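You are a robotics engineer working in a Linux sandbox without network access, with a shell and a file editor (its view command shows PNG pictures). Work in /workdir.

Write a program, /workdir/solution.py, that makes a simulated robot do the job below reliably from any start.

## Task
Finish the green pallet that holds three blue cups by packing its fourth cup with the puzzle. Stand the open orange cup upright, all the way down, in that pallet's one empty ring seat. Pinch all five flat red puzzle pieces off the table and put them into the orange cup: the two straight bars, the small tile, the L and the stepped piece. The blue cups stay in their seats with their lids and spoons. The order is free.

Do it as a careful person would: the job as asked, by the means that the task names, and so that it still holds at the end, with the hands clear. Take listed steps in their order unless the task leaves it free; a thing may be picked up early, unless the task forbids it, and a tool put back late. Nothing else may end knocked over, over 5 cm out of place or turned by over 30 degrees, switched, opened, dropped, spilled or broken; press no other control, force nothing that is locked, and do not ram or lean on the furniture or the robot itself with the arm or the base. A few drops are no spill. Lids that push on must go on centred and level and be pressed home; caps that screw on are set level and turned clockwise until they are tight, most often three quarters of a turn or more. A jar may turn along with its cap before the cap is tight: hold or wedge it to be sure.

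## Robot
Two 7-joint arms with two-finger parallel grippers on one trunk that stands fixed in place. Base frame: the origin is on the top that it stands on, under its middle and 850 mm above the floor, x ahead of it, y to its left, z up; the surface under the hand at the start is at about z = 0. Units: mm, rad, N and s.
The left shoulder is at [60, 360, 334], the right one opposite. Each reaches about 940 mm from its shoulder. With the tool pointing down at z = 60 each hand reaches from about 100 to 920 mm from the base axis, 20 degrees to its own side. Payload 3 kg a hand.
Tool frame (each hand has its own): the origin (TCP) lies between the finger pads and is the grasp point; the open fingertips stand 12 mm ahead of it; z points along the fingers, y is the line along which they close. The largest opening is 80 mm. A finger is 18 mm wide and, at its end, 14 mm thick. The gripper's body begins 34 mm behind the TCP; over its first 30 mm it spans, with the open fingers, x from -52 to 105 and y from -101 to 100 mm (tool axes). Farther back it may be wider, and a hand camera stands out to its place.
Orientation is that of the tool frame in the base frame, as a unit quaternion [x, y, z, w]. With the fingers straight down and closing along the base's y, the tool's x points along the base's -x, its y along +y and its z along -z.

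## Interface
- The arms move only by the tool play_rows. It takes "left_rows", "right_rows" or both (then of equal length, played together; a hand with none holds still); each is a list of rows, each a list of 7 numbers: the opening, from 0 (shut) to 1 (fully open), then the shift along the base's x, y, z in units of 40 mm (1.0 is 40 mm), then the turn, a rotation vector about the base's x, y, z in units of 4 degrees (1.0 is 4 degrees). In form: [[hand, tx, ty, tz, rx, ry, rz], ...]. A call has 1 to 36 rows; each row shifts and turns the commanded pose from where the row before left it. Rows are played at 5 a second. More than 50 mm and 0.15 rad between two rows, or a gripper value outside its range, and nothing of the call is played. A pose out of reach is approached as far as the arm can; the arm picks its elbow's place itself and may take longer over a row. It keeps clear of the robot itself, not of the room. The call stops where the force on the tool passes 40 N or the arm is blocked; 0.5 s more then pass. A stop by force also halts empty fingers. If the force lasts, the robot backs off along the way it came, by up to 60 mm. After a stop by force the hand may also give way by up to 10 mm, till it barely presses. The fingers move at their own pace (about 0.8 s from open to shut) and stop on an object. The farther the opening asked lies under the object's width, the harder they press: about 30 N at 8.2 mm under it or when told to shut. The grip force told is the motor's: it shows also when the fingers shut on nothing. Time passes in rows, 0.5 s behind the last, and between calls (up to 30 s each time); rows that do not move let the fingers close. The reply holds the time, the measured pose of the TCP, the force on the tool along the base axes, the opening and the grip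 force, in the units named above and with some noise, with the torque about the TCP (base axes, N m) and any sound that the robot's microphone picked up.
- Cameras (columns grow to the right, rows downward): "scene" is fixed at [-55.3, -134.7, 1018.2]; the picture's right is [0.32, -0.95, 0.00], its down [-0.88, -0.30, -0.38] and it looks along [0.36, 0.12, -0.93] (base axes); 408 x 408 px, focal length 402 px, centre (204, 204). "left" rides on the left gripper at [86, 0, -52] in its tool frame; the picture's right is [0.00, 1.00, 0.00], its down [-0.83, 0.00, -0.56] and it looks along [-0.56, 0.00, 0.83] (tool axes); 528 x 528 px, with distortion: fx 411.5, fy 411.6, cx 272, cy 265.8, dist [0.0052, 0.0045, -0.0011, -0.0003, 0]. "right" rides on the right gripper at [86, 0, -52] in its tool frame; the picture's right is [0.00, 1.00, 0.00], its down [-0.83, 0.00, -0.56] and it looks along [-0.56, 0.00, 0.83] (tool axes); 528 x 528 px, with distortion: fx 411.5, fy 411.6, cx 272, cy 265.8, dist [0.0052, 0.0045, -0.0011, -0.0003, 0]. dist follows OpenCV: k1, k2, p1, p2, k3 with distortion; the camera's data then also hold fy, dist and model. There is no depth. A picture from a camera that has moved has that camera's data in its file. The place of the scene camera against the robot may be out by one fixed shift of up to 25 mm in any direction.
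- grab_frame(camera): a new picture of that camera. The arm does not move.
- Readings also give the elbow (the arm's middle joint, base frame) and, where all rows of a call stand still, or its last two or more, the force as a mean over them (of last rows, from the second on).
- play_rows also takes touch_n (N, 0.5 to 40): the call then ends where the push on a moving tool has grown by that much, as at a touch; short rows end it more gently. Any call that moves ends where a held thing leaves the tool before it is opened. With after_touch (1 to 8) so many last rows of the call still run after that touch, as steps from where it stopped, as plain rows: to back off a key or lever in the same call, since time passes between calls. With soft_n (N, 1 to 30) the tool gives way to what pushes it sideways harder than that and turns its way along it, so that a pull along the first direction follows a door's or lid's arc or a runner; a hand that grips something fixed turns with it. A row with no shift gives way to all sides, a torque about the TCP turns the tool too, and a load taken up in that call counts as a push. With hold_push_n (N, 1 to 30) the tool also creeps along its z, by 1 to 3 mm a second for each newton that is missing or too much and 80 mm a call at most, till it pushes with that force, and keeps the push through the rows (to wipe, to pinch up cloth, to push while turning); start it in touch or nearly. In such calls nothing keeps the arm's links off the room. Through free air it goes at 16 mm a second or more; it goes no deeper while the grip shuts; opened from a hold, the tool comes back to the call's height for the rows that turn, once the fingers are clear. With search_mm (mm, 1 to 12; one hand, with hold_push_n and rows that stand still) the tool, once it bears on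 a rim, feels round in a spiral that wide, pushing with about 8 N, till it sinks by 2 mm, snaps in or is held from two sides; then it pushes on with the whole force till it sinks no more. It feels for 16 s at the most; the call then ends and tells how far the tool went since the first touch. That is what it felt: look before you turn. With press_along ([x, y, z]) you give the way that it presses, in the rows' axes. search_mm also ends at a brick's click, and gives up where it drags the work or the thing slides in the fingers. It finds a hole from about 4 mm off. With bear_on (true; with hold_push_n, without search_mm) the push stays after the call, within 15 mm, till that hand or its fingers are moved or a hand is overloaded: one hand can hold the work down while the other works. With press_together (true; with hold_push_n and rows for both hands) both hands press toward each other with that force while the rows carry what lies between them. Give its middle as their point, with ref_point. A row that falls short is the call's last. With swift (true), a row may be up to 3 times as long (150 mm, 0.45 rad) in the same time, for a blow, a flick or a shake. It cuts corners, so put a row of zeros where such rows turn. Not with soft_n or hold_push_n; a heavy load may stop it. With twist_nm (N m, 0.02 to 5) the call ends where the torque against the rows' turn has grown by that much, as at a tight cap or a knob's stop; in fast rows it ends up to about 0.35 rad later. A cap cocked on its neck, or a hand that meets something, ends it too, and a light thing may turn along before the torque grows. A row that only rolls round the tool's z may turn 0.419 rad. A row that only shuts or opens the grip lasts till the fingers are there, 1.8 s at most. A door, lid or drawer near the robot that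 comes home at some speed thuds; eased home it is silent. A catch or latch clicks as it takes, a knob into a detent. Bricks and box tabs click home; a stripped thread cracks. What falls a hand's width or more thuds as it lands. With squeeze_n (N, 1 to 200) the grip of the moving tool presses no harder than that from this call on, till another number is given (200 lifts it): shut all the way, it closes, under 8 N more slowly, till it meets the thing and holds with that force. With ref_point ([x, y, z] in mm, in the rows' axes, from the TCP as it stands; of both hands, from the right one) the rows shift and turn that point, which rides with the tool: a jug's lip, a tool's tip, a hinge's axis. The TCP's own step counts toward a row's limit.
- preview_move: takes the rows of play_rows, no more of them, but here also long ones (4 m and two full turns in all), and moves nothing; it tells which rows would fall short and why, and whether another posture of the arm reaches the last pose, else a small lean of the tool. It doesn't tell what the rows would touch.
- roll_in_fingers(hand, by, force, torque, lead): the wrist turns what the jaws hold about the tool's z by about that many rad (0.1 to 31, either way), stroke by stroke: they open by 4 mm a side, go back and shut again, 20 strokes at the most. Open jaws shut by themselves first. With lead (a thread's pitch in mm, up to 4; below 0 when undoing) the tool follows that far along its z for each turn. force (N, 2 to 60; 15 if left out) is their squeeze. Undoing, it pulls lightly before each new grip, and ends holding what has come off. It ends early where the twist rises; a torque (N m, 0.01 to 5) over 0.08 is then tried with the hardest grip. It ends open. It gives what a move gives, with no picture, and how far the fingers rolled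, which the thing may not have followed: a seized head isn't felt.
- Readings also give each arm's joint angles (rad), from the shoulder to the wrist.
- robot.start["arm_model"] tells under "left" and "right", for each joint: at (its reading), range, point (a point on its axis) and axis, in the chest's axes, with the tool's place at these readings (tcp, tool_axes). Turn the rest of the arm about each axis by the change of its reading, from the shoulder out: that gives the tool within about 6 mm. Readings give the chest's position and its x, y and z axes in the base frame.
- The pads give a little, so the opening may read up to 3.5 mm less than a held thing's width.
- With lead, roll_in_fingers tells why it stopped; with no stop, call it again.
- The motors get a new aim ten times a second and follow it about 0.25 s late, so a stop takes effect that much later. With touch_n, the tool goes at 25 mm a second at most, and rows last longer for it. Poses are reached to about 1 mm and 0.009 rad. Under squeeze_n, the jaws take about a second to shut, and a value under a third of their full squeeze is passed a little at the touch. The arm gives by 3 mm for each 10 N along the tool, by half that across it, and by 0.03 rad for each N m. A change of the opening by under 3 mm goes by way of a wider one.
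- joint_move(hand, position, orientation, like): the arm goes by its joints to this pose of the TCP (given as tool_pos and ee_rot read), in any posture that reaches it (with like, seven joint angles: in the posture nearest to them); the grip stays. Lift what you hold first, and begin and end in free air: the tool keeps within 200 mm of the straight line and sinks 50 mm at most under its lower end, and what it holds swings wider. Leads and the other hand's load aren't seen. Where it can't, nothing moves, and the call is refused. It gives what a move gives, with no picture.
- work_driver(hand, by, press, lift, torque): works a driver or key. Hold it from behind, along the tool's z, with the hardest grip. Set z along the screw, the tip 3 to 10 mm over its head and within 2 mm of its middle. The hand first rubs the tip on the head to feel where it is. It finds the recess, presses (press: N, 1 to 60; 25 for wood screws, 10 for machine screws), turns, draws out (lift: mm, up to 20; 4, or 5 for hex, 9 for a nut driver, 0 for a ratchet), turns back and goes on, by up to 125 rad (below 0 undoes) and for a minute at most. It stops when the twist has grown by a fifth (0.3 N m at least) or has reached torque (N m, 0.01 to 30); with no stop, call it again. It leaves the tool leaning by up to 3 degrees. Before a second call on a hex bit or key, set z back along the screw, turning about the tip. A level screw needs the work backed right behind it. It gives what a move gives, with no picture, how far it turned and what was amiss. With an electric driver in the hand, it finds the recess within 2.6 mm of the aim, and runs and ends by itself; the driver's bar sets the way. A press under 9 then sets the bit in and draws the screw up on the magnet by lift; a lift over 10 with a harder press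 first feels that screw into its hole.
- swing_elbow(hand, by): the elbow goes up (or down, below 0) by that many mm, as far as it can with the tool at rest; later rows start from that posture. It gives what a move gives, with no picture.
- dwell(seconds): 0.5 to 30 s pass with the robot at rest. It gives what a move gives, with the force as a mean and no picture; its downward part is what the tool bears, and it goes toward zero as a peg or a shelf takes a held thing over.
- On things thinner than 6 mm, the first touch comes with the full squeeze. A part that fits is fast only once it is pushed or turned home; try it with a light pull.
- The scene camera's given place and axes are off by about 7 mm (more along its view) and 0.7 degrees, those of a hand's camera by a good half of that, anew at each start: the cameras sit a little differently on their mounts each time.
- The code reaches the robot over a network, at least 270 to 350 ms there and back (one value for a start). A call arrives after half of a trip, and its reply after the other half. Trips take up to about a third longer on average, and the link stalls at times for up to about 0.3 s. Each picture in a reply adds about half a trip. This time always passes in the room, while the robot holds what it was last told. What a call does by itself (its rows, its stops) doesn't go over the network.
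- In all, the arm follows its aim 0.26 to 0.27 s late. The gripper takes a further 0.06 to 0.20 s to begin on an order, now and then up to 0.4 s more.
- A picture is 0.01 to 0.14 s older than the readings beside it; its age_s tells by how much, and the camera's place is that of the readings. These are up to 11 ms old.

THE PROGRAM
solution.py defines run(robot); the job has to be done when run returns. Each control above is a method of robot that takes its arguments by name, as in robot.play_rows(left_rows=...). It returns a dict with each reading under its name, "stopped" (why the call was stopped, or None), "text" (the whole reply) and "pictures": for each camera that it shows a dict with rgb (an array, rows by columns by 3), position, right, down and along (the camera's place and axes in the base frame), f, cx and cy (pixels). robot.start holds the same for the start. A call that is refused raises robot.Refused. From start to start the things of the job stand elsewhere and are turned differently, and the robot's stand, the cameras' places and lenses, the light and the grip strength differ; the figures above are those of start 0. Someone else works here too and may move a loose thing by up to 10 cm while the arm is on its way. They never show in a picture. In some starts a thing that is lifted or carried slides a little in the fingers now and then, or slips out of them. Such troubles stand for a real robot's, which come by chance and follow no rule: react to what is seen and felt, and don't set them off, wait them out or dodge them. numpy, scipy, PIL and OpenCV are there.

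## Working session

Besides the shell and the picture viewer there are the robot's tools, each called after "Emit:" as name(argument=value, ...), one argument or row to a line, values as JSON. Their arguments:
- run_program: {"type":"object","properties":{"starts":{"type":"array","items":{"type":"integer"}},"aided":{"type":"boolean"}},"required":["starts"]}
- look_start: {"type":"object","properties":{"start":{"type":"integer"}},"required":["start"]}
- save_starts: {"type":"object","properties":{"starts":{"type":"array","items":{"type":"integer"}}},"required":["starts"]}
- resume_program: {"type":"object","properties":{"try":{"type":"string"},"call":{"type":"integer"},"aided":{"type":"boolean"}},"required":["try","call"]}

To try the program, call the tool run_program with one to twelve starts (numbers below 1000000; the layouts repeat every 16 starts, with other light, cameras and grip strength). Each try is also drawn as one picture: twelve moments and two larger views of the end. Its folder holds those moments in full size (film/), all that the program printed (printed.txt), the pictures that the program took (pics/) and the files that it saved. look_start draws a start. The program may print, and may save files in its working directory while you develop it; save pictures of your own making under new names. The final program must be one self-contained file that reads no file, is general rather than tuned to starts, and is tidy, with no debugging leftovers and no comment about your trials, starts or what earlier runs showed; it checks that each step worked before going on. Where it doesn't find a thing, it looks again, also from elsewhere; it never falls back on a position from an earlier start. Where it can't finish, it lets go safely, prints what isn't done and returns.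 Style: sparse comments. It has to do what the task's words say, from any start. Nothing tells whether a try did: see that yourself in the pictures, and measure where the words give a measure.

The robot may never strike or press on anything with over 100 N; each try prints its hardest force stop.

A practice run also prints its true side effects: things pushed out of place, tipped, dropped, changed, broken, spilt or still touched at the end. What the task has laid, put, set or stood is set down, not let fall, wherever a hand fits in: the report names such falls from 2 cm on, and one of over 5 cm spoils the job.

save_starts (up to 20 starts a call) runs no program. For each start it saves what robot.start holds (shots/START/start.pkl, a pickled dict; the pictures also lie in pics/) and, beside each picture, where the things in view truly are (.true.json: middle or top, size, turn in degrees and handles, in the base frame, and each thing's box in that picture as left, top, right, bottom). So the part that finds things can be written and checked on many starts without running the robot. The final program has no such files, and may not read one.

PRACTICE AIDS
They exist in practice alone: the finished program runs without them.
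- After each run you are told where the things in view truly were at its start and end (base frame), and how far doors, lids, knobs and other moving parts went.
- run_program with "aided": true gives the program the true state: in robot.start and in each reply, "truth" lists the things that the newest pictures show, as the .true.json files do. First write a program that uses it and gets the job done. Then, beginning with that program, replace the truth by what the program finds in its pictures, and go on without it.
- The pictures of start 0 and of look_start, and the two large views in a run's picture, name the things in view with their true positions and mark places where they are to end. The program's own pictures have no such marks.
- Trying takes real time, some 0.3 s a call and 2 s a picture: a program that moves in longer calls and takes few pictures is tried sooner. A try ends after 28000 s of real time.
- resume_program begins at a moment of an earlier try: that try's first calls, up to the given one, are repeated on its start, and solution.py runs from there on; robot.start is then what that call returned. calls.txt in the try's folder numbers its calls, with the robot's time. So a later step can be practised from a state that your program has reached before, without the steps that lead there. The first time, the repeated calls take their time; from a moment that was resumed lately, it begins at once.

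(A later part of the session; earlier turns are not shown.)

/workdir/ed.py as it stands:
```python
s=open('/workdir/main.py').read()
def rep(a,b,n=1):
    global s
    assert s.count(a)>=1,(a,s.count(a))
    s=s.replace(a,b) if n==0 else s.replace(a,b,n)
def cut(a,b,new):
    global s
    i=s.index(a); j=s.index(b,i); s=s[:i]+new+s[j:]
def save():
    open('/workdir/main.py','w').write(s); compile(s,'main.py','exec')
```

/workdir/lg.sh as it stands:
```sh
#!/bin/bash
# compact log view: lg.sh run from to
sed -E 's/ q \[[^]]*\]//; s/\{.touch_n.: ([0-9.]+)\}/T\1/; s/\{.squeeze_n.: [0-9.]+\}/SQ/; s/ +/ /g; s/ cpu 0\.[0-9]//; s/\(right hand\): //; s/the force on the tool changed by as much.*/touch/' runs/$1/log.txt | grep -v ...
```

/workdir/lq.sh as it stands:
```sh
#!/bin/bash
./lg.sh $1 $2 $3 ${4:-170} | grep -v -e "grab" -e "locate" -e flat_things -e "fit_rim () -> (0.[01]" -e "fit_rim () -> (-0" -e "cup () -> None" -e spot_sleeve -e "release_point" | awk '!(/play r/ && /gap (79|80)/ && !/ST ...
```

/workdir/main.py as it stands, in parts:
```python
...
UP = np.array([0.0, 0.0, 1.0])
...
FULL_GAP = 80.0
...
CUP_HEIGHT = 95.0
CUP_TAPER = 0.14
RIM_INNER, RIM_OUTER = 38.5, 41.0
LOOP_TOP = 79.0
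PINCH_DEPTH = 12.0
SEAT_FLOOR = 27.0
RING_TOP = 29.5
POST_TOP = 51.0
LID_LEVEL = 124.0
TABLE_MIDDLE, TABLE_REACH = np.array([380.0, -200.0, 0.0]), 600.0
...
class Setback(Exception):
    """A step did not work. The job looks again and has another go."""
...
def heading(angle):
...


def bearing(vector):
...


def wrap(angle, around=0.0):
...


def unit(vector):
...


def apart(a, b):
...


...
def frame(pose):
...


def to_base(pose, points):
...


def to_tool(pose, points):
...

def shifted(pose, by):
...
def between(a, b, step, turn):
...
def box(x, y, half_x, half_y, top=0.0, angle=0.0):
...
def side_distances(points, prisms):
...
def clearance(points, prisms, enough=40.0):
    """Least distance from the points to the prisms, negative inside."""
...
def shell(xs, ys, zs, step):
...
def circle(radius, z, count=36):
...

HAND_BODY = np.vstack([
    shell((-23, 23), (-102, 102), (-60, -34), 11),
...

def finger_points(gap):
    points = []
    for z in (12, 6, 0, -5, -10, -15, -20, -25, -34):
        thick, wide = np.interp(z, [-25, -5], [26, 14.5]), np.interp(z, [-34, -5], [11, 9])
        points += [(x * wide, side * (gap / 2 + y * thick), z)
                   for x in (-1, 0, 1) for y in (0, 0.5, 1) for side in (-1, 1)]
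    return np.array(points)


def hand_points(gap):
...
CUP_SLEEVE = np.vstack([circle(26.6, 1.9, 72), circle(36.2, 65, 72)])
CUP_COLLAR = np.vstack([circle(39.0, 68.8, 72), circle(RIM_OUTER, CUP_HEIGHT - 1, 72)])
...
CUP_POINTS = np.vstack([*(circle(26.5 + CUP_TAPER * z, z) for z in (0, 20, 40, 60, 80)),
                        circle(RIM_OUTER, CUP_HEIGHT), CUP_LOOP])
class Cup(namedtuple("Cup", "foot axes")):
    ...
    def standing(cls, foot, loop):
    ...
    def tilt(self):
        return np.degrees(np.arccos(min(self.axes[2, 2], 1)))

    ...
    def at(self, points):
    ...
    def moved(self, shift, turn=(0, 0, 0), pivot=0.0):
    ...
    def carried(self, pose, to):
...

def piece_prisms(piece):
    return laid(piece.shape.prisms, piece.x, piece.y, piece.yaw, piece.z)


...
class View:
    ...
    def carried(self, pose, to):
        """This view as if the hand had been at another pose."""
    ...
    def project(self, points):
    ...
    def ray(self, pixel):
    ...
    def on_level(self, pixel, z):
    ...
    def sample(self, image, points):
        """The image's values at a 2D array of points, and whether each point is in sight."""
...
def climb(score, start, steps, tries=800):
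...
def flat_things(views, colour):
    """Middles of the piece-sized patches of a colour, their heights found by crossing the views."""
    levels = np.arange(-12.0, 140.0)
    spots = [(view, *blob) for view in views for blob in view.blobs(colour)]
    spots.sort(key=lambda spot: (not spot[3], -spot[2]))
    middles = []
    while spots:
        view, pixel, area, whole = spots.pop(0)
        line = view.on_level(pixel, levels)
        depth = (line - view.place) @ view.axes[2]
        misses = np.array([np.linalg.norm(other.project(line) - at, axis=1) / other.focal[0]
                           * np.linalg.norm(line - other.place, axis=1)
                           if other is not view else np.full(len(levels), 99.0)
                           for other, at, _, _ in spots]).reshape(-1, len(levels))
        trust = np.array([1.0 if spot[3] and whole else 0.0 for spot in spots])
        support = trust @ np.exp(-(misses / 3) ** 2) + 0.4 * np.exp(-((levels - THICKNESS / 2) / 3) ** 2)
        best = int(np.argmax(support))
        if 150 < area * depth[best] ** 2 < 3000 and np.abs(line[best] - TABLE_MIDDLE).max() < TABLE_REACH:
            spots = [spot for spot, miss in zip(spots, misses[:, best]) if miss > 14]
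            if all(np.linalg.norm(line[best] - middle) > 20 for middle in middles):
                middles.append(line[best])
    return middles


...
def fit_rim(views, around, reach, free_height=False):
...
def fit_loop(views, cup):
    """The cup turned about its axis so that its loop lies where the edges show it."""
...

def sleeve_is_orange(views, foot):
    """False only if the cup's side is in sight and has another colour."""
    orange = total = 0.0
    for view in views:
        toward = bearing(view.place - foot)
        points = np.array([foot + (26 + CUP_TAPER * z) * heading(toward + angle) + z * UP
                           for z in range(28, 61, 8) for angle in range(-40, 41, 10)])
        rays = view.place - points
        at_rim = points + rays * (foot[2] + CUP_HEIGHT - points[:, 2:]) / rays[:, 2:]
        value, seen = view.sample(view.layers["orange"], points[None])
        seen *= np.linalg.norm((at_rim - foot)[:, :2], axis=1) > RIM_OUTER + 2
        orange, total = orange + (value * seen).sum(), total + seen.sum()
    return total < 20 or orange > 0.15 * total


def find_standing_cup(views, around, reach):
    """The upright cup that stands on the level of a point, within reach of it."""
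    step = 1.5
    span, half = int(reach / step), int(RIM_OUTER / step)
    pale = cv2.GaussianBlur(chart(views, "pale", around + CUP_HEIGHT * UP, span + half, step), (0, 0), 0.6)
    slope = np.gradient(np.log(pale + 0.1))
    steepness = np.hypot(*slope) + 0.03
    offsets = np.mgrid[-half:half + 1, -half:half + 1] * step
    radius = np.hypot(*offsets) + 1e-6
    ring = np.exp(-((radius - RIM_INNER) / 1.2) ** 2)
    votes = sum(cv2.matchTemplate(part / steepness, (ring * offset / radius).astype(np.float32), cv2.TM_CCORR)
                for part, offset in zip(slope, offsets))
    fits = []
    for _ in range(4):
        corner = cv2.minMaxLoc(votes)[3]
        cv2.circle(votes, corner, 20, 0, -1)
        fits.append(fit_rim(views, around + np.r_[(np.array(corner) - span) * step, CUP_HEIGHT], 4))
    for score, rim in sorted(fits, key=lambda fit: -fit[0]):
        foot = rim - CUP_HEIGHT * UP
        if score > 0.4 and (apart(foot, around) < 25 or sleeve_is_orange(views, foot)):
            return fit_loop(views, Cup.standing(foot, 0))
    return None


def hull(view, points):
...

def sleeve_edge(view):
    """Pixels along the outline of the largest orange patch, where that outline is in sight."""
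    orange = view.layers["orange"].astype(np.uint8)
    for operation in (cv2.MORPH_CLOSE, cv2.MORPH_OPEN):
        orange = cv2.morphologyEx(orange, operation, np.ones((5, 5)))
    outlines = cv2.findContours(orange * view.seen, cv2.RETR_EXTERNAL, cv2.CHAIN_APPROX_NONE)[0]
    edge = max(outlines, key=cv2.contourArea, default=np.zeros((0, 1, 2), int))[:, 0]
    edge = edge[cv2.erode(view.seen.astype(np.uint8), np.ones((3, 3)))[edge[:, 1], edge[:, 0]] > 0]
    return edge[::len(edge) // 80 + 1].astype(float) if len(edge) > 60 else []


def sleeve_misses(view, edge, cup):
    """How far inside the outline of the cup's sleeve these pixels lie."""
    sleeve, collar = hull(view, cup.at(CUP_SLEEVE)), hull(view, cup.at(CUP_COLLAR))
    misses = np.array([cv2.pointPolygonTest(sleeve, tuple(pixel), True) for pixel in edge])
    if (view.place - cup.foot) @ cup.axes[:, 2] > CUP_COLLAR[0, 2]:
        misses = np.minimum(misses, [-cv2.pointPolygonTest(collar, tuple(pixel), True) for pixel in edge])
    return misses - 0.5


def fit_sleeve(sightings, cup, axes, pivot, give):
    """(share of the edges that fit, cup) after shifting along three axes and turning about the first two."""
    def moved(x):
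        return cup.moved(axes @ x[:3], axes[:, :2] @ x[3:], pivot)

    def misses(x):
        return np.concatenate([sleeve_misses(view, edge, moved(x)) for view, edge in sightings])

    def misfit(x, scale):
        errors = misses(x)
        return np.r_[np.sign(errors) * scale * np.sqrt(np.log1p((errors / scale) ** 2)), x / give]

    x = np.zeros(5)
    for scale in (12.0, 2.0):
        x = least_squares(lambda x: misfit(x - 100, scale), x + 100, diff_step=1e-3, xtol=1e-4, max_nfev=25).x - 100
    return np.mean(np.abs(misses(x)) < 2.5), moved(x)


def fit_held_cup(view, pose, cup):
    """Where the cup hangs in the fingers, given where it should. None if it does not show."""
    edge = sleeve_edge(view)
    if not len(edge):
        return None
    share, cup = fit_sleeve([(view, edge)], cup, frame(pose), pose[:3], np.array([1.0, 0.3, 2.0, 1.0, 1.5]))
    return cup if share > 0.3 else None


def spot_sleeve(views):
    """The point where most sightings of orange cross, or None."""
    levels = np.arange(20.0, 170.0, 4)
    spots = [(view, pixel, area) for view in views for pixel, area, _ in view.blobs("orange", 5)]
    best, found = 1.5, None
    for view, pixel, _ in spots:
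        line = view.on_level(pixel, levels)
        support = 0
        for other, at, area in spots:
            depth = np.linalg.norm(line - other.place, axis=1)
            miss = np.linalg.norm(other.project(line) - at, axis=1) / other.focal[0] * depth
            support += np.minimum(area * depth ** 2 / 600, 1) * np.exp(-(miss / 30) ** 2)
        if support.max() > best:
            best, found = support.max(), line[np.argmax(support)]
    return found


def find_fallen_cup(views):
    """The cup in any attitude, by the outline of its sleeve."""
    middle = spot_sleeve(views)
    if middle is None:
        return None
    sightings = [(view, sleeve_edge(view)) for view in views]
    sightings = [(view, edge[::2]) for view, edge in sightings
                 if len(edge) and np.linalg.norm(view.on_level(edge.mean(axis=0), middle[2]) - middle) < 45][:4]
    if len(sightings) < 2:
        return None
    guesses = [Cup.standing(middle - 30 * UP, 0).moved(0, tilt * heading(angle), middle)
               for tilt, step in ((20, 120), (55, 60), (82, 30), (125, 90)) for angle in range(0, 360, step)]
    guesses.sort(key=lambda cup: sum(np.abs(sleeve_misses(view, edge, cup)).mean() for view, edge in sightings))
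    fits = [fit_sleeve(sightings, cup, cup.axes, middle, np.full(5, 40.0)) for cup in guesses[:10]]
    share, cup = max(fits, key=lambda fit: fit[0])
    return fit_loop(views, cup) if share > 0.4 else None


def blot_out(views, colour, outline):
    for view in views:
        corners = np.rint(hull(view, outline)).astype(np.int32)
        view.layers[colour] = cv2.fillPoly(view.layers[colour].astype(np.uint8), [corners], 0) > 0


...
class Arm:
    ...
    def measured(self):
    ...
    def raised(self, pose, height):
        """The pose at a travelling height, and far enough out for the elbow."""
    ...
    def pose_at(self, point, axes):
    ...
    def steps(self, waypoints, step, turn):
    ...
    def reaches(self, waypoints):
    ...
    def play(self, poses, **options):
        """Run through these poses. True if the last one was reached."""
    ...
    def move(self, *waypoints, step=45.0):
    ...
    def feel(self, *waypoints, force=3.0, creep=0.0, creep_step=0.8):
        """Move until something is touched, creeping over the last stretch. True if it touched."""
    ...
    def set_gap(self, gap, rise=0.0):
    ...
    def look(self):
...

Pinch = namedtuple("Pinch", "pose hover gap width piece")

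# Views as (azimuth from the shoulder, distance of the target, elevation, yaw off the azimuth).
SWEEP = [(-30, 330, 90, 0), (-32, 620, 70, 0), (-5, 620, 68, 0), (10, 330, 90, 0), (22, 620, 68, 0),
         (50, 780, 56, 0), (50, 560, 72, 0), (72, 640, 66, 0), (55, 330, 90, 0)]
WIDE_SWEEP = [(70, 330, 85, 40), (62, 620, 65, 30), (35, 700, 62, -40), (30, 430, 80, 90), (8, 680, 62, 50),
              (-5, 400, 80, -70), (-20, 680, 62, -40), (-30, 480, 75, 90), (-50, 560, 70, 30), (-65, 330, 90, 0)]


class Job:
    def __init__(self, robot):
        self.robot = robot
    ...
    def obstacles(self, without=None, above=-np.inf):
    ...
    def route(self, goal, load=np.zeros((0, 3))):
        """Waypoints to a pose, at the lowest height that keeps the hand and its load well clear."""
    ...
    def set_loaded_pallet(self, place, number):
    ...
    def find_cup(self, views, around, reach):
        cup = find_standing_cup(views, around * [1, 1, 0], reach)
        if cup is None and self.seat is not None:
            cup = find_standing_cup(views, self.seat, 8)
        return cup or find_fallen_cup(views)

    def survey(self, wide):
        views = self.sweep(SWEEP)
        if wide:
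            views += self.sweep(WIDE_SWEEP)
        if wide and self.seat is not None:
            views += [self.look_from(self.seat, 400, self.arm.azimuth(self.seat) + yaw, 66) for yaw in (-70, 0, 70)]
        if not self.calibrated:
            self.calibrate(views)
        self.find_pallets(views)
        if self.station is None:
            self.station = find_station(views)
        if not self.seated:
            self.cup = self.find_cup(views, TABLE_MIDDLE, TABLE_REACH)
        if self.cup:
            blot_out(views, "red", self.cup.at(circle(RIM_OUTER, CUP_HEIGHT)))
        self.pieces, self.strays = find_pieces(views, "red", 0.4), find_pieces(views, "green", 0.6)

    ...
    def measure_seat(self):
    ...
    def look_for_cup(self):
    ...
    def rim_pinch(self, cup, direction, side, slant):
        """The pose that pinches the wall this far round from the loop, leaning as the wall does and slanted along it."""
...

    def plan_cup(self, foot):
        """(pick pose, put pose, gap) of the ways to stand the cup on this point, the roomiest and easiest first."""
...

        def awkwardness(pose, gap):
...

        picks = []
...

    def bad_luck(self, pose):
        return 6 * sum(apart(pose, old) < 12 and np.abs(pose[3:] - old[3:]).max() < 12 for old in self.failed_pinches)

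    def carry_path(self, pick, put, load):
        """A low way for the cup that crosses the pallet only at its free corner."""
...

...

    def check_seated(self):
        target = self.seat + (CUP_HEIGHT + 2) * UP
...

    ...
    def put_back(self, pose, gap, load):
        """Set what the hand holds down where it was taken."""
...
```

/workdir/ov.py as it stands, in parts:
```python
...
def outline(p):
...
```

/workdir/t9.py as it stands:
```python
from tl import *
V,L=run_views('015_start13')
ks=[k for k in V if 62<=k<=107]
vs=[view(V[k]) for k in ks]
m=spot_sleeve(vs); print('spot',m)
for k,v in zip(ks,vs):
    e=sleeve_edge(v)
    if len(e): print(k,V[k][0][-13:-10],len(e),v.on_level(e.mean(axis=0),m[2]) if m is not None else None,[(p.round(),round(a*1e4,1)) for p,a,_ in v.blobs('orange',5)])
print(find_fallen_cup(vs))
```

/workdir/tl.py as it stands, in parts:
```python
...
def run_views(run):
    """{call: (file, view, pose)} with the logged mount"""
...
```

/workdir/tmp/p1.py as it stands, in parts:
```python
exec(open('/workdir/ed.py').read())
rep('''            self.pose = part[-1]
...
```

```bash
cd /workdir; cat > tmp/p2.py <<'E'
exec(open('/workdir/ed.py').read())
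rep('''        return np.degrees(np.arccos(min(self.axes[2, 2], 1)))''','''        return round(np.degrees(np.arccos(min(self.axes[2, 2], 1))), 2)''')
rep('''PINCH_DEPTH = 12.0
''','''PINCH_DEPTH = 12.0
WALL = 4.0
WAIST_LEVEL, WAIST = 38.0, 64.0
LYING_TILT = 82.0
''')
cut('HAND_BODY = np.vstack([','def finger_points','''# The hand behind its fingers, as ranges along the tool's axes and the spacing of test points.
HAND_BLOCKS = [
    ((-23, 23), (-102, 102), (-60, -34), 11),
    ((-31, 31), (-102, 102), (-148, -60), 24),
    ((-52, -30), (-17, 17), (-82, -46), 12),
    ((70, 108), (-15, 15), (-82, -48), 12),
    ((31, 70), (-8, 8), (-98, -66), 16),
    ((-44, 44), (-44, 44), (-260, -100), 32),
]
HAND_BODY = np.vstack([shell(*block) for block in HAND_BLOCKS])
HAND_PRISMS = np.array([box(np.mean(xs), 0, np.ptp(xs) / 2, ys[1], zs[1]) for xs, ys, zs, _ in HAND_BLOCKS])


''')
# ---- seeing the fallen cup
cut('def sleeve_edge(view):','def sleeve_misses','''def sleeve_edge(view, near):
    """Pixels along the outline of the largest orange patch near a point, where that outline is in sight."""
    orange = view.layers["orange"].astype(np.uint8)
    for operation in (cv2.MORPH_CLOSE, cv2.MORPH_OPEN):
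        orange = cv2.morphologyEx(orange, operation, np.ones((5, 5)))
    outlines = cv2.findContours(orange * view.seen, cv2.RETR_EXTERNAL, cv2.CHAIN_APPROX_NONE)[0]
    outlines = [outline for outline in outlines
                if np.linalg.norm(np.cross(unit(view.ray(outline[:, 0].mean(axis=0))), near - view.place)) < 55]
    edge = max(outlines, key=cv2.contourArea, default=np.zeros((0, 1, 2), int))[:, 0]
    edge = edge[cv2.erode(view.seen.astype(np.uint8), np.ones((3, 3)))[edge[:, 1], edge[:, 0]] > 0]
    return edge[::len(edge) // 80 + 1].astype(float) if len(edge) > 60 else []


''')
rep('''    edge = sleeve_edge(view)
    if not len(edge):
        return None''','''    edge = sleeve_edge(view, cup.at(WAIST_LEVEL * UP))
    if not len(edge):
        return None''')
rep('''    """The point where most sightings of orange cross, or None."""
    levels = np.arange(20.0, 170.0, 4)''','''    """The point above the table where most sightings of orange cross, or None."""
    levels = np.arange(-90.0, 170.0, 4)''')
rep('best, found = 1.5, None','best, found = 1.2, None')
rep('if support.max() > best:','if support.max() > best and levels[np.argmax(support)] > 10:')
cut('''    sightings = [(view, sleeve_edge(view)) for view in views]''','''    if len(sightings) < 2:''','''    sightings = [(view, sleeve_edge(view, middle)[::2]) for view in views]
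    sightings = sorted((sighting for sighting in sightings if len(sighting[1])),
                       key=lambda sighting: -cv2.contourArea(np.float32(sighting[1])))[:4]
''')
rep('((20, 120), (55, 60), (82, 30), (125, 90))','((20, 120), (55, 60), (LYING_TILT, 30), (125, 90))')
rep('self.arm.azimuth(self.seat) + yaw, 66) for yaw in (-70, 0, 70)]','self.arm.azimuth(self.seat) + yaw, 54) for yaw in (-70, 0, 70)]')
# ---- holds
rep('''Pinch = namedtuple("Pinch", "pose hover gap width piece")
''','''Pinch = namedtuple("Pinch", "pose hover gap width piece")


class Hold(namedtuple("Hold", "cost pick entry put goal gap width")):
    """A way to move the cup. The open fingers come by the entry pose."""

    @property
    def hover(self):
        return shifted(self.entry, -45 * frame(self.pick)[:, 2])

''')
cut('    def plan_cup(self, foot):','    def bad_luck','''    def waist_grip(self, cup, side, slant):
        """The pose that takes a fallen cup round its sleeve, from above."""
        across = unit(np.cross(UP, cup.axes[:, 2]))
        along = Rotation.from_rotvec((90 + slant) * across, degrees=True).apply(cup.axes[:, 2])
        axes = np.column_stack([side * np.cross(across, along), side * across, along])
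        return self.arm.pose_at(cup.at(WAIST_LEVEL * UP) - 8 * along, axes)

    def awkwardness(self, pose, gap, prisms):
        room = clearance(to_base(pose, hand_points(gap)), prisms)
        strain = max(self.arm.strain(pose), self.arm.strain(shifted(pose, 70 * UP)))
        return max(0, 18 - room) + 100 * (room < 2) + 10 * strain

    def rim_holds(self, foot):
        """The ways to stand the cup on this point."""
        cup, prisms = self.cup, self.obstacles(without=self.cup)
        picks = []
        for grip in itertools.product(range(60, 301, 15), (1, -1), (0, 15, 25, 35, -15, -25, -35) if cup.tilt > 15 else [0]):
            direction, side, slant = grip
            pick = self.rim_pinch(cup, *grip)
            hides_sleeve = abs(wrap(direction - 80 * side)) < 50 or slant > 0
            cost = 5 * hides_sleeve + (slant / 14) ** 2 + (pick[4] / 35) ** 2 + (pick[5] / 20) ** 2 + self.bad_luck(pick)
            if frame(pick)[2, 2] < -0.4:
                picks += [(cost + gap_cost + self.awkwardness(pick, gap, prisms), grip, gap)
                          for gap, gap_cost in ((32, 0), (18, 8))]
        goals = [Cup.standing(foot, loop) for loop in range(0, 360, 15)]
        tall = self.obstacles(without=cup, above=POST_TOP + 1)
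        crowding = [max(0, 14 - clearance(goal.at(CUP_POINTS + 25 * UP), tall)) for goal in goals]
        holds = []
        for cost, grip, gap in sorted(picks)[:30]:
            pick = self.rim_pinch(cup, *grip)
            puts = [self.rim_pinch(goal, *grip) for goal in goals]
            costs = [cost + extra + self.awkwardness(put, 18, prisms) + abs(pick[3] - put[3]) / 60
                     for put, extra in zip(puts, crowding)]
            holds += [Hold(costs[i], pick, shifted(pick, 30 * cup.axes[:, 2]), puts[i], goals[i], gap, WALL)
                      for i in np.argsort(costs)[:2]]
        return holds

    def waist_holds(self, spot):
        """The ways to lay a fallen cup on this point so that its rim can be pinched."""
        cup, prisms = self.cup, self.obstacles(without=self.cup)
        waist = cup.at(WAIST_LEVEL * UP)
        lying = cup.moved(spot - waist, (LYING_TILT - cup.tilt) * unit(np.cross(UP, cup.axes[:, 2])), waist)
        lying = lying.moved(-lying.at(CUP_POINTS)[:, 2].min() * UP)
        holds = []
        for side, slant, angle in itertools.product((1, -1), (0, -10, -20, -30, 10), range(0, 360, 20)):
            goal = lying.moved(0, angle * UP, spot)
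            pick, put = self.waist_grip(cup, side, slant), self.waist_grip(goal, side, slant)
            then = self.arm.pose_at(goal.rim, frame(np.array([0, 0, 0, bearing(goal.axes[:, 2]), 48, 0])))
            cost = sum(self.awkwardness(pose, FULL_GAP, prisms) for pose in (pick, put, then))
            cost += 30 + (slant / 14) ** 2 + (pick[4] / 25) ** 2 + abs(pick[3] - put[3]) / 60 + self.bad_luck(pick)
            if clearance(to_tool(pick, cup.at(CUP_POINTS)), HAND_PRISMS) > 2:
                holds.append(Hold(cost, pick, shifted(pick, -35 * frame(pick)[:, 2]), put, goal, FULL_GAP, WAIST))
        return holds

''')
cut('    def carry_path(','    def check_seated','''    def carry_path(self, hold, load):
        """A low way for the cup that crosses the pallet only at its free corner."""
        arm, prisms = self.arm, self.obstacles(without=self.cup)
        outward = unit(np.r_[self.seat[:2] - self.loaded_pallet[0, :2], 0]) * (apart(hold.put, self.seat) < 60)
        points = np.vstack([hand_points(hold.width), load])
        for level, out in ((POST_TOP + 13, 90), (POST_TOP + 13, 140), (110, 90), (170, 0)):
            start, end = (shifted(pose, max(30, level - to_base(pose, load)[:, 2].min()) * UP)
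                          for pose in (hold.pick, hold.put))
            corner = shifted(end, out * outward)
            path = [start, *(arm.raised(pose, 0) for pose in between(start, corner, 25, 12)), *between(corner, end, 25, 12)]
            if all(clearance(to_base(pose, points), prisms) > 8 for pose in path):
                break
        return path

    def hover_over_cup(self, holds):
        """Go to the best hold that the arm can carry through. Returns it as corrected by a last look."""
        arm = self.arm
        for hold in sorted((hold for hold in holds if hold.cost < 100), key=lambda hold: hold.cost)[:60]:
            arm.aim_gap = hold.gap
            way, carry = self.route(hold.hover), self.carry_path(hold, to_tool(hold.pick, self.cup.at(CUP_POINTS)))
            if arm.reaches(way + [hold.entry, hold.pick] + carry + [hold.put]):
                break
        else:
            raise Setback("no way to carry the cup was found")
        arm.move(*way)
        view = arm.look()
        if self.cup.tilt > 0:
            seen = fit_held_cup(view, hold.pick, self.cup)
            if seen and np.linalg.norm(seen.rim - self.cup.rim) > 10:
                raise Setback("the cup has rolled away")
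            return hold
        score, rim = fit_rim([view], self.cup.rim, 12)
        if score < 0.3:
            raise Setback("the cup is not where it was")
        offset = rim - self.cup.rim
        self.cup = self.cup.moved(offset)
        return hold._replace(pick=shifted(hold.pick, offset), entry=shifted(hold.entry, offset))

    def grip_cup(self, hold):
        arm = self.arm
        if not arm.feel(hold.entry, hold.pick, force=2.0):
            arm.set_gap(0)
            if arm.holds() and abs(arm.gap - hold.width) < 7:
                return
            arm.set_gap(hold.gap)
        self.failed_pinches.append(hold.pick)
        arm.play(arm.steps([hold.entry, hold.hover], 15, 8))
        raise Setback("the cup did not come between the fingers")

    def lower_cup(self, hold):
        """Lower the cup onto its goal, allowing for how it hangs, and let go once it is borne."""
        arm, put, goal = self.arm, hold.put, hold.goal
        for _ in range(3):
            now, view = arm.measured(), arm.look()
            if not arm.holds():
                raise Setback("the cup has slipped out")
            seen = fit_held_cup(view, now, goal.carried(put, now))
            held = seen.carried(now, put) if seen else goal
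            level = Rotation.align_vectors([goal.axes[:, 2]], [held.axes[:, 2]])[0].as_matrix()
            aim = arm.pose_at(goal.foot + level @ (put[:3] - held.foot), level @ frame(put))
            aim[3] = wrap(aim[3], put[3])
            above = np.r_[aim[:2], max(arm.pose[2], aim[2] + 32), aim[3:]]
            arm.move(above, step=10)
            touched = arm.feel(shifted(aim, -(9 + goal.tilt / 5) * UP), force=2.5, creep=38 + goal.tilt / 5, creep_step=1.5)
            if touched and arm.holds() and arm.pose[2] - aim[2] < 8 + goal.tilt / 5:
                arm.set_gap(hold.width + 14)
                arm.move(shifted(arm.pose, 70 * UP), step=15)
                return
            arm.move(np.r_[arm.pose[:2], above[2], arm.pose[3:]], step=15)
        raise Setback("the cup did not go all the way down")

    def move_cup(self, holds):
        arm = self.arm
        hold = self.hover_over_cup(holds)
        load = to_tool(hold.pick, self.cup.at(CUP_POINTS))
        path = self.carry_path(hold, load)
        self.grip_cup(hold)
        self.cup = None
        try:
            arm.move(path[0], step=15)
            arm.move(*path[1:], step=25)
            self.lower_cup(hold)
        except Setback:
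            if arm.holds():
                self.put_back(hold.pick, hold.width + 14, load)
                arm.play(arm.steps([shifted(arm.pose, (stop - hold.pick)[:3]) for stop in (hold.entry, hold.hover)], 15, 8))
            raise
        self.cup = hold.goal

    def room_on_table(self, points, without):
        """How far these points are from everything but the bare table."""
        prisms = self.obstacles(without)
        return side_distances(points, prisms[prisms[:, 6] != 0]).min(axis=1)

    def free_spot(self):
        """A clear place on the table, near the cup and in easy reach."""
        spots = np.array([self.arm.shoulder * [1, 1, 0] + radius * heading(azimuth)
                          for radius in range(320, 521, 20) for azimuth in range(-10, 66, 4)])
        detour = np.abs(np.linalg.norm(spots - self.cup.foot, axis=1) - 60)
        return spots[np.argmax(np.minimum(self.room_on_table(spots, self.cup), 85) - 0.1 * detour)]

    def seat_cup(self):
        if self.cup.foot[2] > SEAT_FLOOR - 6 and apart(self.cup.foot, self.seat) < 12 and self.check_seated():
            return
        for _ in range(2):
            if not self.cup.on_its_foot:
                self.look_for_cup()
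            if not self.cup.on_its_foot:
                spot = self.free_spot()
                self.move_cup(self.rim_holds(spot) + (self.waist_holds(spot) if self.cup.tilt > 20 else []))
        self.measure_seat()
        self.look_for_cup()
        if not self.cup.on_its_foot:
            raise Setback("the cup does not stand on the table")
        self.move_cup(self.rim_holds(self.seat))
        if not self.check_seated():
            raise Setback("the cup does not stand right in its seat")

''')
save()
E
python3 tmp/p2.py; python3 t9.py 2>&1 | tail -1 | cut -c1-300; cat t8.py | head -40
```

```text
TypeError: sleeve_edge() missing 1 required positional argument: 'near'
exec(open('tl.py').read())
V,L=run_views('012_start7'); v=view(V[44]); p=V[44][3]; p0=V[40][3]
rim=np.array(re.search(r'\[([^\]]*)\]\)',[l for l in L if l.startswith('[ 37') and 'fit_rim' in l][0][18:]).group(1).split(),float)
nom=Cup.standing(rim-95*UP,0).carried(p0,p); A=frame(p)
for sh,tu in (((0,0,0),(0,0,0)),((0,0,-8),(0,0,0)),((0,0,-15),(0,0,0)),((5,0,0),(0,0,0)),((0,0,0),(0,10,0)),((0,0,0),(0,-10,0)),((0,0,-5),(0,20,0)),((0,0,0),(6,0,0))):
    f=fit_held_cup(v,p,nom.moved(A@np.array(sh,float),A@np.array(tu,float),p[:3])); print(sh,tu,f and ((f.foot-nom.foot)@A,round(f.tilt,1)))
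class R: start={'right_finger_gap':80,'right_ee_rot':[0,1,0,0],'right_tool_pos':[400,-400,300]}
j=Job(R); j.set_loaded_pallet((453,221,0),0)
for cup in [Cup.standing(np.array([341.,-32,0]),0)]+[Cup.standing(np.array([350.,-20,26]),60).moved(0,81.3*heading(a),np.array([350.,-20,26])) for a in range(0,360,45)]:
    j.cup=cup; t=time.time(); foot=j.seat if cup.tilt==0 else j.free_spot(); P=j.plan_cup(foot)
    print(cup.axes[:,2],foot,len(P),P[0] if P else '',round(time.time()-t,1))
```

```bash
cd /workdir; cat > t9.py <<'E'
from tl import *
V,L=run_views('015_start13')
for rg in ((43,61),(62,107)):
    vs=[view(V[k]) for k in V if rg[0]<=k<=rg[1]]
    t=time.time(); print('spot',spot_sleeve(vs)); c=find_fallen_cup(vs); print(c and (c.foot,c.axes[:,2],c.tilt,c.at(48*UP)),time.time()-t)
class R: start={'right_finger_gap':80,'right_ee_rot':[0,1,0,0],'right_tool_pos':[400,-400,300]}
j=Job(R); j.set_loaded_pallet((453,245,0),0)
for at in ([330.,170,26],[350.,20,26]):
  at=np.array(at)
  for cup in [Cup.standing(at,60).moved(0,81.3*heading(a-90),at) for a in range(0,360,45)]:
    j.cup=cup; t=time.time(); foot=j.free_spot(); P=sorted(j.rim_holds(foot),key=lambda h:h.cost); t1=time.time()-t; W=sorted(j.waist_holds(foot),key=lambda h:h.cost)
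    print(round(bearing(cup.axes[:,2])),foot[:2].round(),'rim',(round(P[0].cost),P[0].pick[3:].round(),P[0].put[3:].round()) if P else '','waist',(round(W[0].cost),W[0].pick.round(),W[0].put[2:].round(),round(bearing(W[0].goal.axes[:,2]))) if W else '',round(t1,1),round(time.time()-t-t1,1))
E
python3 t9.py 2>&1 | sed 's/array//g; s/ \+/ /g'
```

```text
spot None
None 0.0341489315032959
spot [ 726.03 -1029.17 22. ]
(([ 724.55, -1037.57, 9.26]), ([-0.42, -0.23, 0.88]), np.float64(28.29), ([ 704.59, -1048.49, 51.53])) 1.6449201107025146
-180 [304. 99.] rim (7, ([208., 52., 22.]), ([184., -25., -9.])) waist (30, ([294., 170., 40., 180., -9., 0.]), ([ 41., 180., -8., 0.]), -180) 0.9 0.8
-135 [304. 99.] rim (12, ([197., 52., -22.]), ([191., -25., 9.])) waist (31, ([304., 144., 40., 45., 9., 0.]), ([ 40., -15., 8., 0.]), 165) 0.9 0.9
-90 [304. 99.] rim (15, ([ 54., -35., 35.]), ([ 54., 35., -10.])) waist (31, ([330., 134., 40., 90., 9., 0.]), ([ 41., 150., 8., 0.]), -30) 0.9 0.8
-45 [304. 99.] rim (10, ([-51., 56., 2.]), ([ -4., -25., 9.])) waist (32, ([356., 144., 40., 135., 9., 0.]), ([ 40., 155., 8., -0.]), -25) 1.0 1.5
0 [304. 99.] rim (22, ([45., 26., 48.]), ([ 51., -35., -10.])) waist (30, ([366., 170., 40., 0., -9., 0.]), ([42., 0., -8., 0.]), 0) 1.5 1.0
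45 [304. 99.] rim (170, ([81., 35., 35.]), ([ 81., -35., -10.])) waist (30, ([356., 196., 40., 45., -9., 0.]), ([62., 25., -8., 0.]), 25) 1.3 0.8
90 [304. 99.] rim (38, ([ 79., 46., -23.]), ([ 81., -35., -10.])) waist (30, ([330., 206., 40., 90., -9., 0.]), ([59., 90., -8., -0.]), 90) 1.4 1.3
135 [304. 99.] rim (147, ([186., 15., 59.]), ([186., -35., -10.])) waist (30, ([304., 196., 40., 135., -9., 0.]), ([ 40., 155., -8., 0.]), 155) 1.6 1.0
-180 [393. -15.] rim (9, ([203., 43., 18.]), ([171., -35., -10.])) waist (30, ([314., 20., 40., 180., -9., 0.]), ([ 41., 180., -8., 0.]), -180) 1.1 0.9
-135 [393. -15.] rim (11, ([219., 56., 2.]), ([191., -25., 9.])) waist (30, ([324., -6., 40., 45., 9., 0.]), ([40., 25., 8., 0.]), -155) 0.9 0.7
-90 [393. -15.] rim (15, ([ 54., -35., 35.]), ([ 54., 35., -10.])) waist (31, ([350., -16., 40., 90., 9., 0.]), ([ 41., 130., 8., 0.]), -50) 1.0 0.8
-45 [393. -15.] rim (6, ([-51., 56., 2.]), ([-19., -25., 9.])) waist (30, ([376., -6., 40., 135., 9., 0.]), ([ 40., 135., 8., 0.]), -45) 1.1 0.9
0 [393. -15.] rim (6, ([-6., 56., 2.]), ([ -4., -25., 9.])) waist (30, ([386., 20., 40., 0., -9., 0.]), ([42., 0., -8., 0.]), 0) 1.1 1.0
45 [393. -15.] rim (12, ([ 22., 43., -18.]), ([ 24., -35., 10.])) waist (30, ([376., 46., 40., 45., -9., 0.]), ([62., 45., -8., 0.]), 45) 1.5 0.8
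90 [393. -15.] rim (6, ([96., 56., -2.]), ([ 94., -25., -9.])) waist (30, ([350., 56., 40., 90., -9., 0.]), ([59., 90., -8., -0.]), 90) 1.1 0.9
135 [393. -15.] rim (6, ([141., 56., -2.]), ([139., -25., -9.])) waist (30, ([324., 46., 40., 135., -9., 0.]), ([ 40., 135., -8., 0.]), 135) 1.1 0.9
```

```bash
cd /workdir; cat > tmp/p3.py <<'E'
exec(open('/workdir/ed.py').read())
rep('''        if support.max() > best and levels[np.argmax(support)] > 10:
            best, found = support.max(), line[np.argmax(support)]
''','''        point = line[np.argmax(support)]
        if support.max() > best and point[2] > 10 and in_work_area(point):
            best, found = support.max(), point
''')
rep('and np.abs(line[best] - TABLE_MIDDLE).max() < TABLE_REACH:','and in_work_area(line[best]):')
rep('''def piece_prisms(piece):''','''def in_work_area(point):
    return np.abs(point - TABLE_MIDDLE).max() < TABLE_REACH


def piece_prisms(piece):''')
rep('''def fit_sleeve(sightings''','''def sleeve_filling(view, cup):
    """The share of the place where the sleeve should show that is orange."""
    place = cv2.fillPoly(np.zeros(view.seen.shape, np.uint8), [np.int32(hull(view, cup.at(CUP_SLEEVE)))], 1)
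    cv2.fillPoly(place, [np.int32(hull(view, cup.at(CUP_COLLAR)))], 0)
    place = (place > 0) & view.seen
    return view.layers["orange"][place].sum() / (place.sum() + 1)


def fit_sleeve(sightings''')
rep('''    return fit_loop(views, cup) if share > 0.4 else None''','''    filling = np.mean([sleeve_filling(view, cup) for view, _ in sightings])
    return fit_loop(views, cup) if share > 0.4 and filling > 0.5 else None''')
save()
E
python3 tmp/p3.py; cat > t9.py <<'E'
from tl import *
_f=sleeve_filling
def sleeve_filling(v,c):
    r=_f(v,c); print('%.2f'%r,end=' '); return r
import tl; tl.sleeve_filling=sleeve_filling
for run,rgs in (('015_start13',((43,61),(62,107),(108,153))),('015_start2',((47,65),(66,73))),('015_start6',((43,61),(62,70),(108,126),(127,134))),('015_start9',((60,100),))):
  V,L=run_views(run)
  for rg in rgs:
    vs=[view(V[k]) for k in V if rg[0]<=k<=rg[1]]
    t=time.time(); print(run,rg,'spot',spot_sleeve(vs),end=' '); c=find_fallen_cup(vs); print(c and (c.foot,c.axes[:,2],float(c.tilt),c.at(48*UP)),round(time.time()-t,1))
E
python3 t9.py 2>&1 | sed 's/array//g; s/ \+/ /g'
```

```text
015_start13 (43, 61) spot None None 0.1
015_start13 (62, 107) spot [ 709.58 -794.55 54. ] 0.16 0.06 0.18 0.15 None 4.5
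015_start13 (108, 153) spot [ 709.08 -793.54 54. ] 0.10 0.09 0.17 0.12 None 5.2
015_start2 (47, 65) spot [355.13 206.86 50. ] 0.94 0.97 0.96 0.97 (([379.82, 189.02, 28.63]), ([-0.65, 0.72, 0.26]), 74.68, ([348.76, 223.35, 41.31])) 1.9
015_start2 (66, 73) spot [359.5 210.49 46. ] 0.98 0.95 0.94 0.98 (([381.06, 189.14, 27.87]), ([-0.63, 0.74, 0.23]), 76.72, ([350.93, 224.84, 38.9 ])) 2.8
015_start6 (43, 61) spot [321.81 171.29 58. ] 0.98 0.97 0.96 0.96 (([352.97, 190.29, 25.07]), ([-0.96, -0.22, 0.18]), 79.57, ([306.91, 179.92, 33.75])) 2.7
015_start6 (62, 70) spot [322.72 179.52 58. ] 0.87 0.98 0.97 0.97 (([352.37, 189.73, 27.47]), ([-0.96, -0.22, 0.18]), 79.87, ([306.32, 179.16, 35.91])) 3.0
015_start6 (108, 126) spot [404.41 134.5 46. ] 0.98 0.92 0.98 0.98 (([374.01, 132.16, 27.79]), ([0.93, 0.15, 0.34]), 70.16, ([418.55, 139.54, 44.08])) 1.9
015_start6 (127, 134) spot [402. 130.81 58. ] 0.99 0.96 0.96 0.95 (([369.2 , 130.47, 28.52]), ([0.96, 0.22, 0.15]), 81.3, ([415.45, 141.04, 35.78])) 2.8
015_start9 (60, 100) spot [259.88 2.78 46. ] 0.97 0.96 0.96 0.97 (([262.88, 33.63, 26.1 ]), ([-0.12, -0.98, 0.17]), 79.92, ([257.12, -13.28, 34.5 ])) 1.9
```

```bash
cd /workdir; cat > tmp/p4.py <<'E'
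exec(open('/workdir/ed.py').read())
cut('def spot_sleeve(views):','def blot_out','''def orange_spots(views):
    """The points above the table where sightings of orange cross, the best supported first."""
    levels = np.arange(-90.0, 170.0, 4)
    blobs = [(view, pixel, area) for view in views for pixel, area, _ in view.blobs("orange", 5)]
    crossings = []
    for view, pixel, _ in blobs:
        line = view.on_level(pixel, levels)
        support = 0
        for other, at, area in blobs:
            depth = np.linalg.norm(line - other.place, axis=1)
            miss = np.linalg.norm(other.project(line) - at, axis=1) / other.focal[0] * depth
            support += np.minimum(area * depth ** 2 / 600, 1) * np.exp(-(miss / 30) ** 2)
        crossings.append((support.max(), line[np.argmax(support)]))
    spots = []
    for support, point in sorted(crossings, key=lambda crossing: -crossing[0]):
        if support > 1.1 and point[2] > 10 and in_work_area(point) and all(apart(point, spot) > 70 for spot in spots):
            spots.append(point)
    return spots


def find_fallen_cup(views):
    """The cup in any attitude, by the outline of its sleeve."""
    for middle in orange_spots(views)[:6]:
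        sightings = [(view, sleeve_edge(view, middle)[::2]) for view in views]
        sightings = sorted((sighting for sighting in sightings if len(sighting[1])),
                           key=lambda sighting: -cv2.contourArea(np.float32(sighting[1])))[:4]
        if len(sightings) < 2:
            continue
        guesses = [Cup.standing(middle - 30 * UP, 0).moved(0, tilt * heading(angle), middle)
                   for tilt, step in ((20, 90), (55, 60), (LYING_TILT, 30), (125, 90)) for angle in range(0, 360, step)]
        guesses.sort(key=lambda cup: sum(np.abs(sleeve_misses(view, edge, cup)).mean() for view, edge in sightings))
        fits = [fit_sleeve(sightings, cup, cup.axes, middle, np.full(5, 40.0)) for cup in guesses[:10]]
        share, cup = max(fits, key=lambda fit: fit[0])
        if share > 0.4 and np.mean([sleeve_filling(view, cup) for view, _ in sightings]) > 0.5:
            return fit_loop(views, cup)
    return None


''')
save()
E
python3 tmp/p4.py; sed -i "s/'spot',spot_sleeve(vs)/'spot',np.round(orange_spots(vs)).tolist()/; s/,('015_start2'.*)):$/,):/" t9.py; sed -i 's/spot_sleeve/orange_spots/' dev.py lq.sh; python3 t9.py 2>&1 | sed 's/array//g; s/ \+/ /g'; python3 mont.py tmp/m.png 3 0.8 runs/015_start13/pics/{105,128,133}_right.png
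```

```text
015_start13 (43, 61) spot [] None 0.0
015_start13 (62, 107) spot [[710.0, -795.0, 54.0]] None 3.7
015_start13 (108, 153) spot [[709.0, -794.0, 54.0]] None 3.8
```

View /workdir/tmp/m.png

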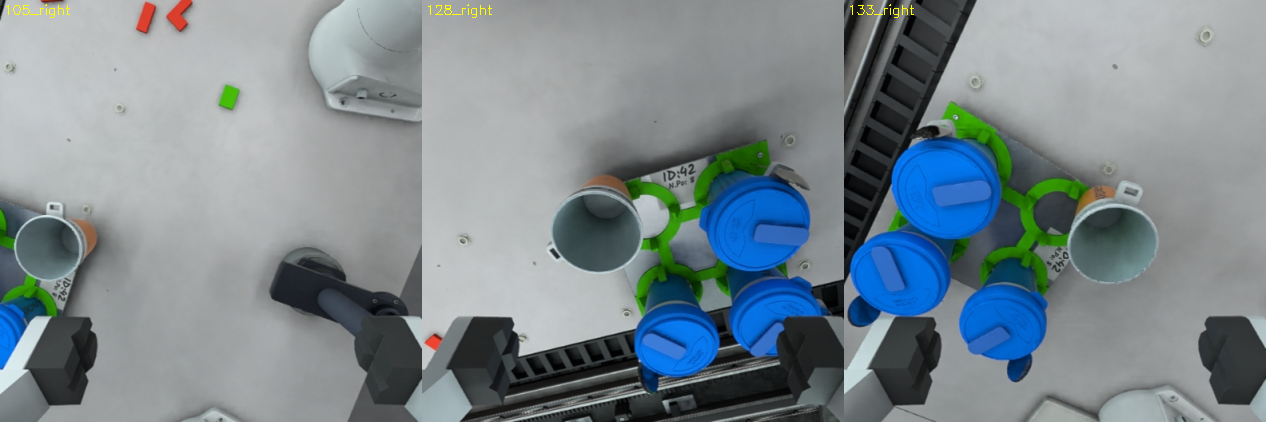

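```bash
cd /workdir; cat > t10.py <<'E'
from tl import *
V,L=run_views('015_start13')
seat=np.array([403,91,27.])
def contrast(views,cup):
    total=count=0
    ring=lambda r: cup.at(circle(r,CUP_HEIGHT,60))[None]
    for view in views:
        lip, seen = view.sample(view.layers["pale"], ring(RIM_INNER + 1.0))
        wall, _ = view.sample(view.layers["pale"], ring(RIM_INNER - 1.2))
        grey, _ = view.sample(view.layers["grey"], ring(RIM_INNER - 2.5))
        total += (np.tanh(8 * (lip - wall) / (lip + wall + 0.2)) * grey * seen).sum(); count += seen.sum()
    return total/max(count,36)
for rg in ((43,61),(62,107),(102,107)):
    vs=[view(V[k]) for k in V if rg[0]<=k<=rg[1]]
    for z in (0,14,27,40,51):
        c=find_standing_cup(vs,np.r_[seat[:2],z],110)
        print(rg,z,c and c.foot, fit_rim(vs,np.array([366,45,z+95.]),12))
    s,r=fit_rim(vs,np.array([366,45,115.]),12,True); c=Cup.standing(r-95*UP,0)
    s2,x=climb(lambda x: contrast(vs,c.moved(x[:3],np.r_[x[3:],0],r)),np.zeros(5),[1,1,1,3,3]); c2=c.moved(x[:3],np.r_[x[3:],0],r)
    print(s,r,s2,c2.foot,c2.tilt,c2.at(48*UP))
E
python3 t10.py 2>&1 | sed 's/array//g; s/np.float64//; s/ \+/ /g'
```

```text
(43, 61) 0 None ((0.1639385288833345), ([378.57, 52.1 , 95. ]))
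(43, 61) 14 [367.85 57.91 14. ] ((0.5006192190605298), ([367.86, 57.99, 109. ]))
(43, 61) 27 None ((0.691786858887799), ([364.87, 56.82, 122. ]))
(43, 61) 40 None ((0.5379748363829495), ([361.59, 52.64, 135. ]))
(43, 61) 51 None ((0.2498752896644209), ([357.51, 48.04, 146. ]))
0.7899108547634549 [363.49 56.11 126.43] 0.8312880992889404 [367.41 60.73 30.66] 3.66 [365.46 58.37 78.56]
(62, 107) 0 None ((0.13218392047781025), ([373.98, 52.92, 95. ]))
(62, 107) 14 None ((0.35981516072001213), ([367.58, 58.48, 109. ]))
(62, 107) 27 [365.13 57.1 27. ] ((0.6440758900731431), ([365.1 , 57.11, 122. ]))
(62, 107) 40 [361.71 52.67 40. ] ((0.41410474902686023), ([361.64, 52.7 , 135. ]))
(62, 107) 51 None ((0.17034877072039403), ([354.86, 48.12, 146. ]))
0.7815619653378227 [363.71 56.22 126.07] 0.8028672337532043 [365.43 59.24 30.97] 2.13 [364.56 57.69 78.94]
(102, 107) 0 None ((0.19039621353149414), ([373.74, 52.78, 95. ]))
(102, 107) 14 None ((0.22579212453630235), ([375.89, 51.95, 109. ]))
(102, 107) 27 [365.25 57.18 27. ] ((0.5747678120930989), ([365.29, 55.96, 122. ]))
(102, 107) 40 None ((0.42112639745076497), ([361.51, 52.39, 135. ]))
(102, 107) 51 None ((0.17442319128248426), ([370.44, 49.34, 146. ]))
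0.7989988115098742 [363.61 56.15 126.04] 0.8094351887702942 [364.46 57.96 30.95] 1.18 [364.03 57.07 78.94]
```

```bash
cd /workdir; cat > tmp/p5.py <<'E'
exec(open('/workdir/ed.py').read())
rep('cup = find_standing_cup(views, self.seat, 8)','cup = find_standing_cup(views, self.seat, 110)')
cut('def sleeve_is_orange','def find_standing_cup','''def sleeve_is_orange(views, foot):
    """False only if the cup's side is well in sight and has another colour."""
    orange = total = 0.0
    for view in views:
        normals = heading(bearing(view.place - foot) + np.arange(-40, 41, 10))
        points = np.array([foot + (26 + CUP_TAPER * z) * normals + z * UP for z in range(28, 53, 8)])
        rays = view.place - points
        value, seen = view.sample(view.layers["orange"], points)
        seen *= (rays * normals).sum(axis=2) > 0.48 * np.linalg.norm(rays, axis=2)
        orange, total = orange + (value * seen).sum(), total + seen.sum()
    return total < 20 or orange > 0.15 * total


''')
save()
E
python3 tmp/p5.py; python3 t10.py 2>&1 | sed 's/array//g; s/np.float64//; s/ \+/ /g' | grep ") 27"; cat > t11.py <<'E'
from tl import *
import tl
for run in sorted(glob.glob('runs/016_*')):
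    V,L=run_views(run[5:]); vs=[view(V[k]) for k in V if k<=26]
    c=find_standing_cup(vs,TABLE_MIDDLE,TABLE_REACH); o=t=0
    for view_ in vs:
        foot=c.foot
        normals = heading(bearing(view_.place - foot) + np.arange(-40, 41, 10))
        points = np.array([foot + (26 + CUP_TAPER * z) * normals + z * UP for z in range(28, 53, 8)])
        rays = view_.place - points
        value, seen = view_.sample(view_.layers["orange"], points)
        seen *= (rays * normals).sum(axis=2) > 0.48 * np.linalg.norm(rays, axis=2)
        o+=(value*seen).sum(); t+=seen.sum()
    print(run[-3:],c.foot[:2].round(),round(o),round(t),end='; ')
E
python3 t11.py
```

```text
(43, 61) 27 [364.93 56.81 27. ] ((0.691786858887799), ([364.87, 56.82, 122. ]))
(62, 107) 27 [365.13 57.1 27. ] ((0.6440758900731431), ([365.1 , 57.11, 122. ]))
(102, 107) 27 [365.25 57.18 27. ] ((0.5747678120930989), ([365.29, 55.96, 122. ]))
100 [431. -61.] 0 0; 101 [305. -23.] 20 28; 102 [397. -43.] 22 22; 103 [295.  18.] 11 11; 104 [332. -14.] 5 5; 105 [232. -62.] 53 53; 106 [287. -86.] 5 5; 107 [ 342. -176.] 72 72; 108 [315.   3.] 61 61; 109 [278. -57.] 33 33; 110 [389.  90.] 50 50; 111 [288. -92.] 53 53; 
```

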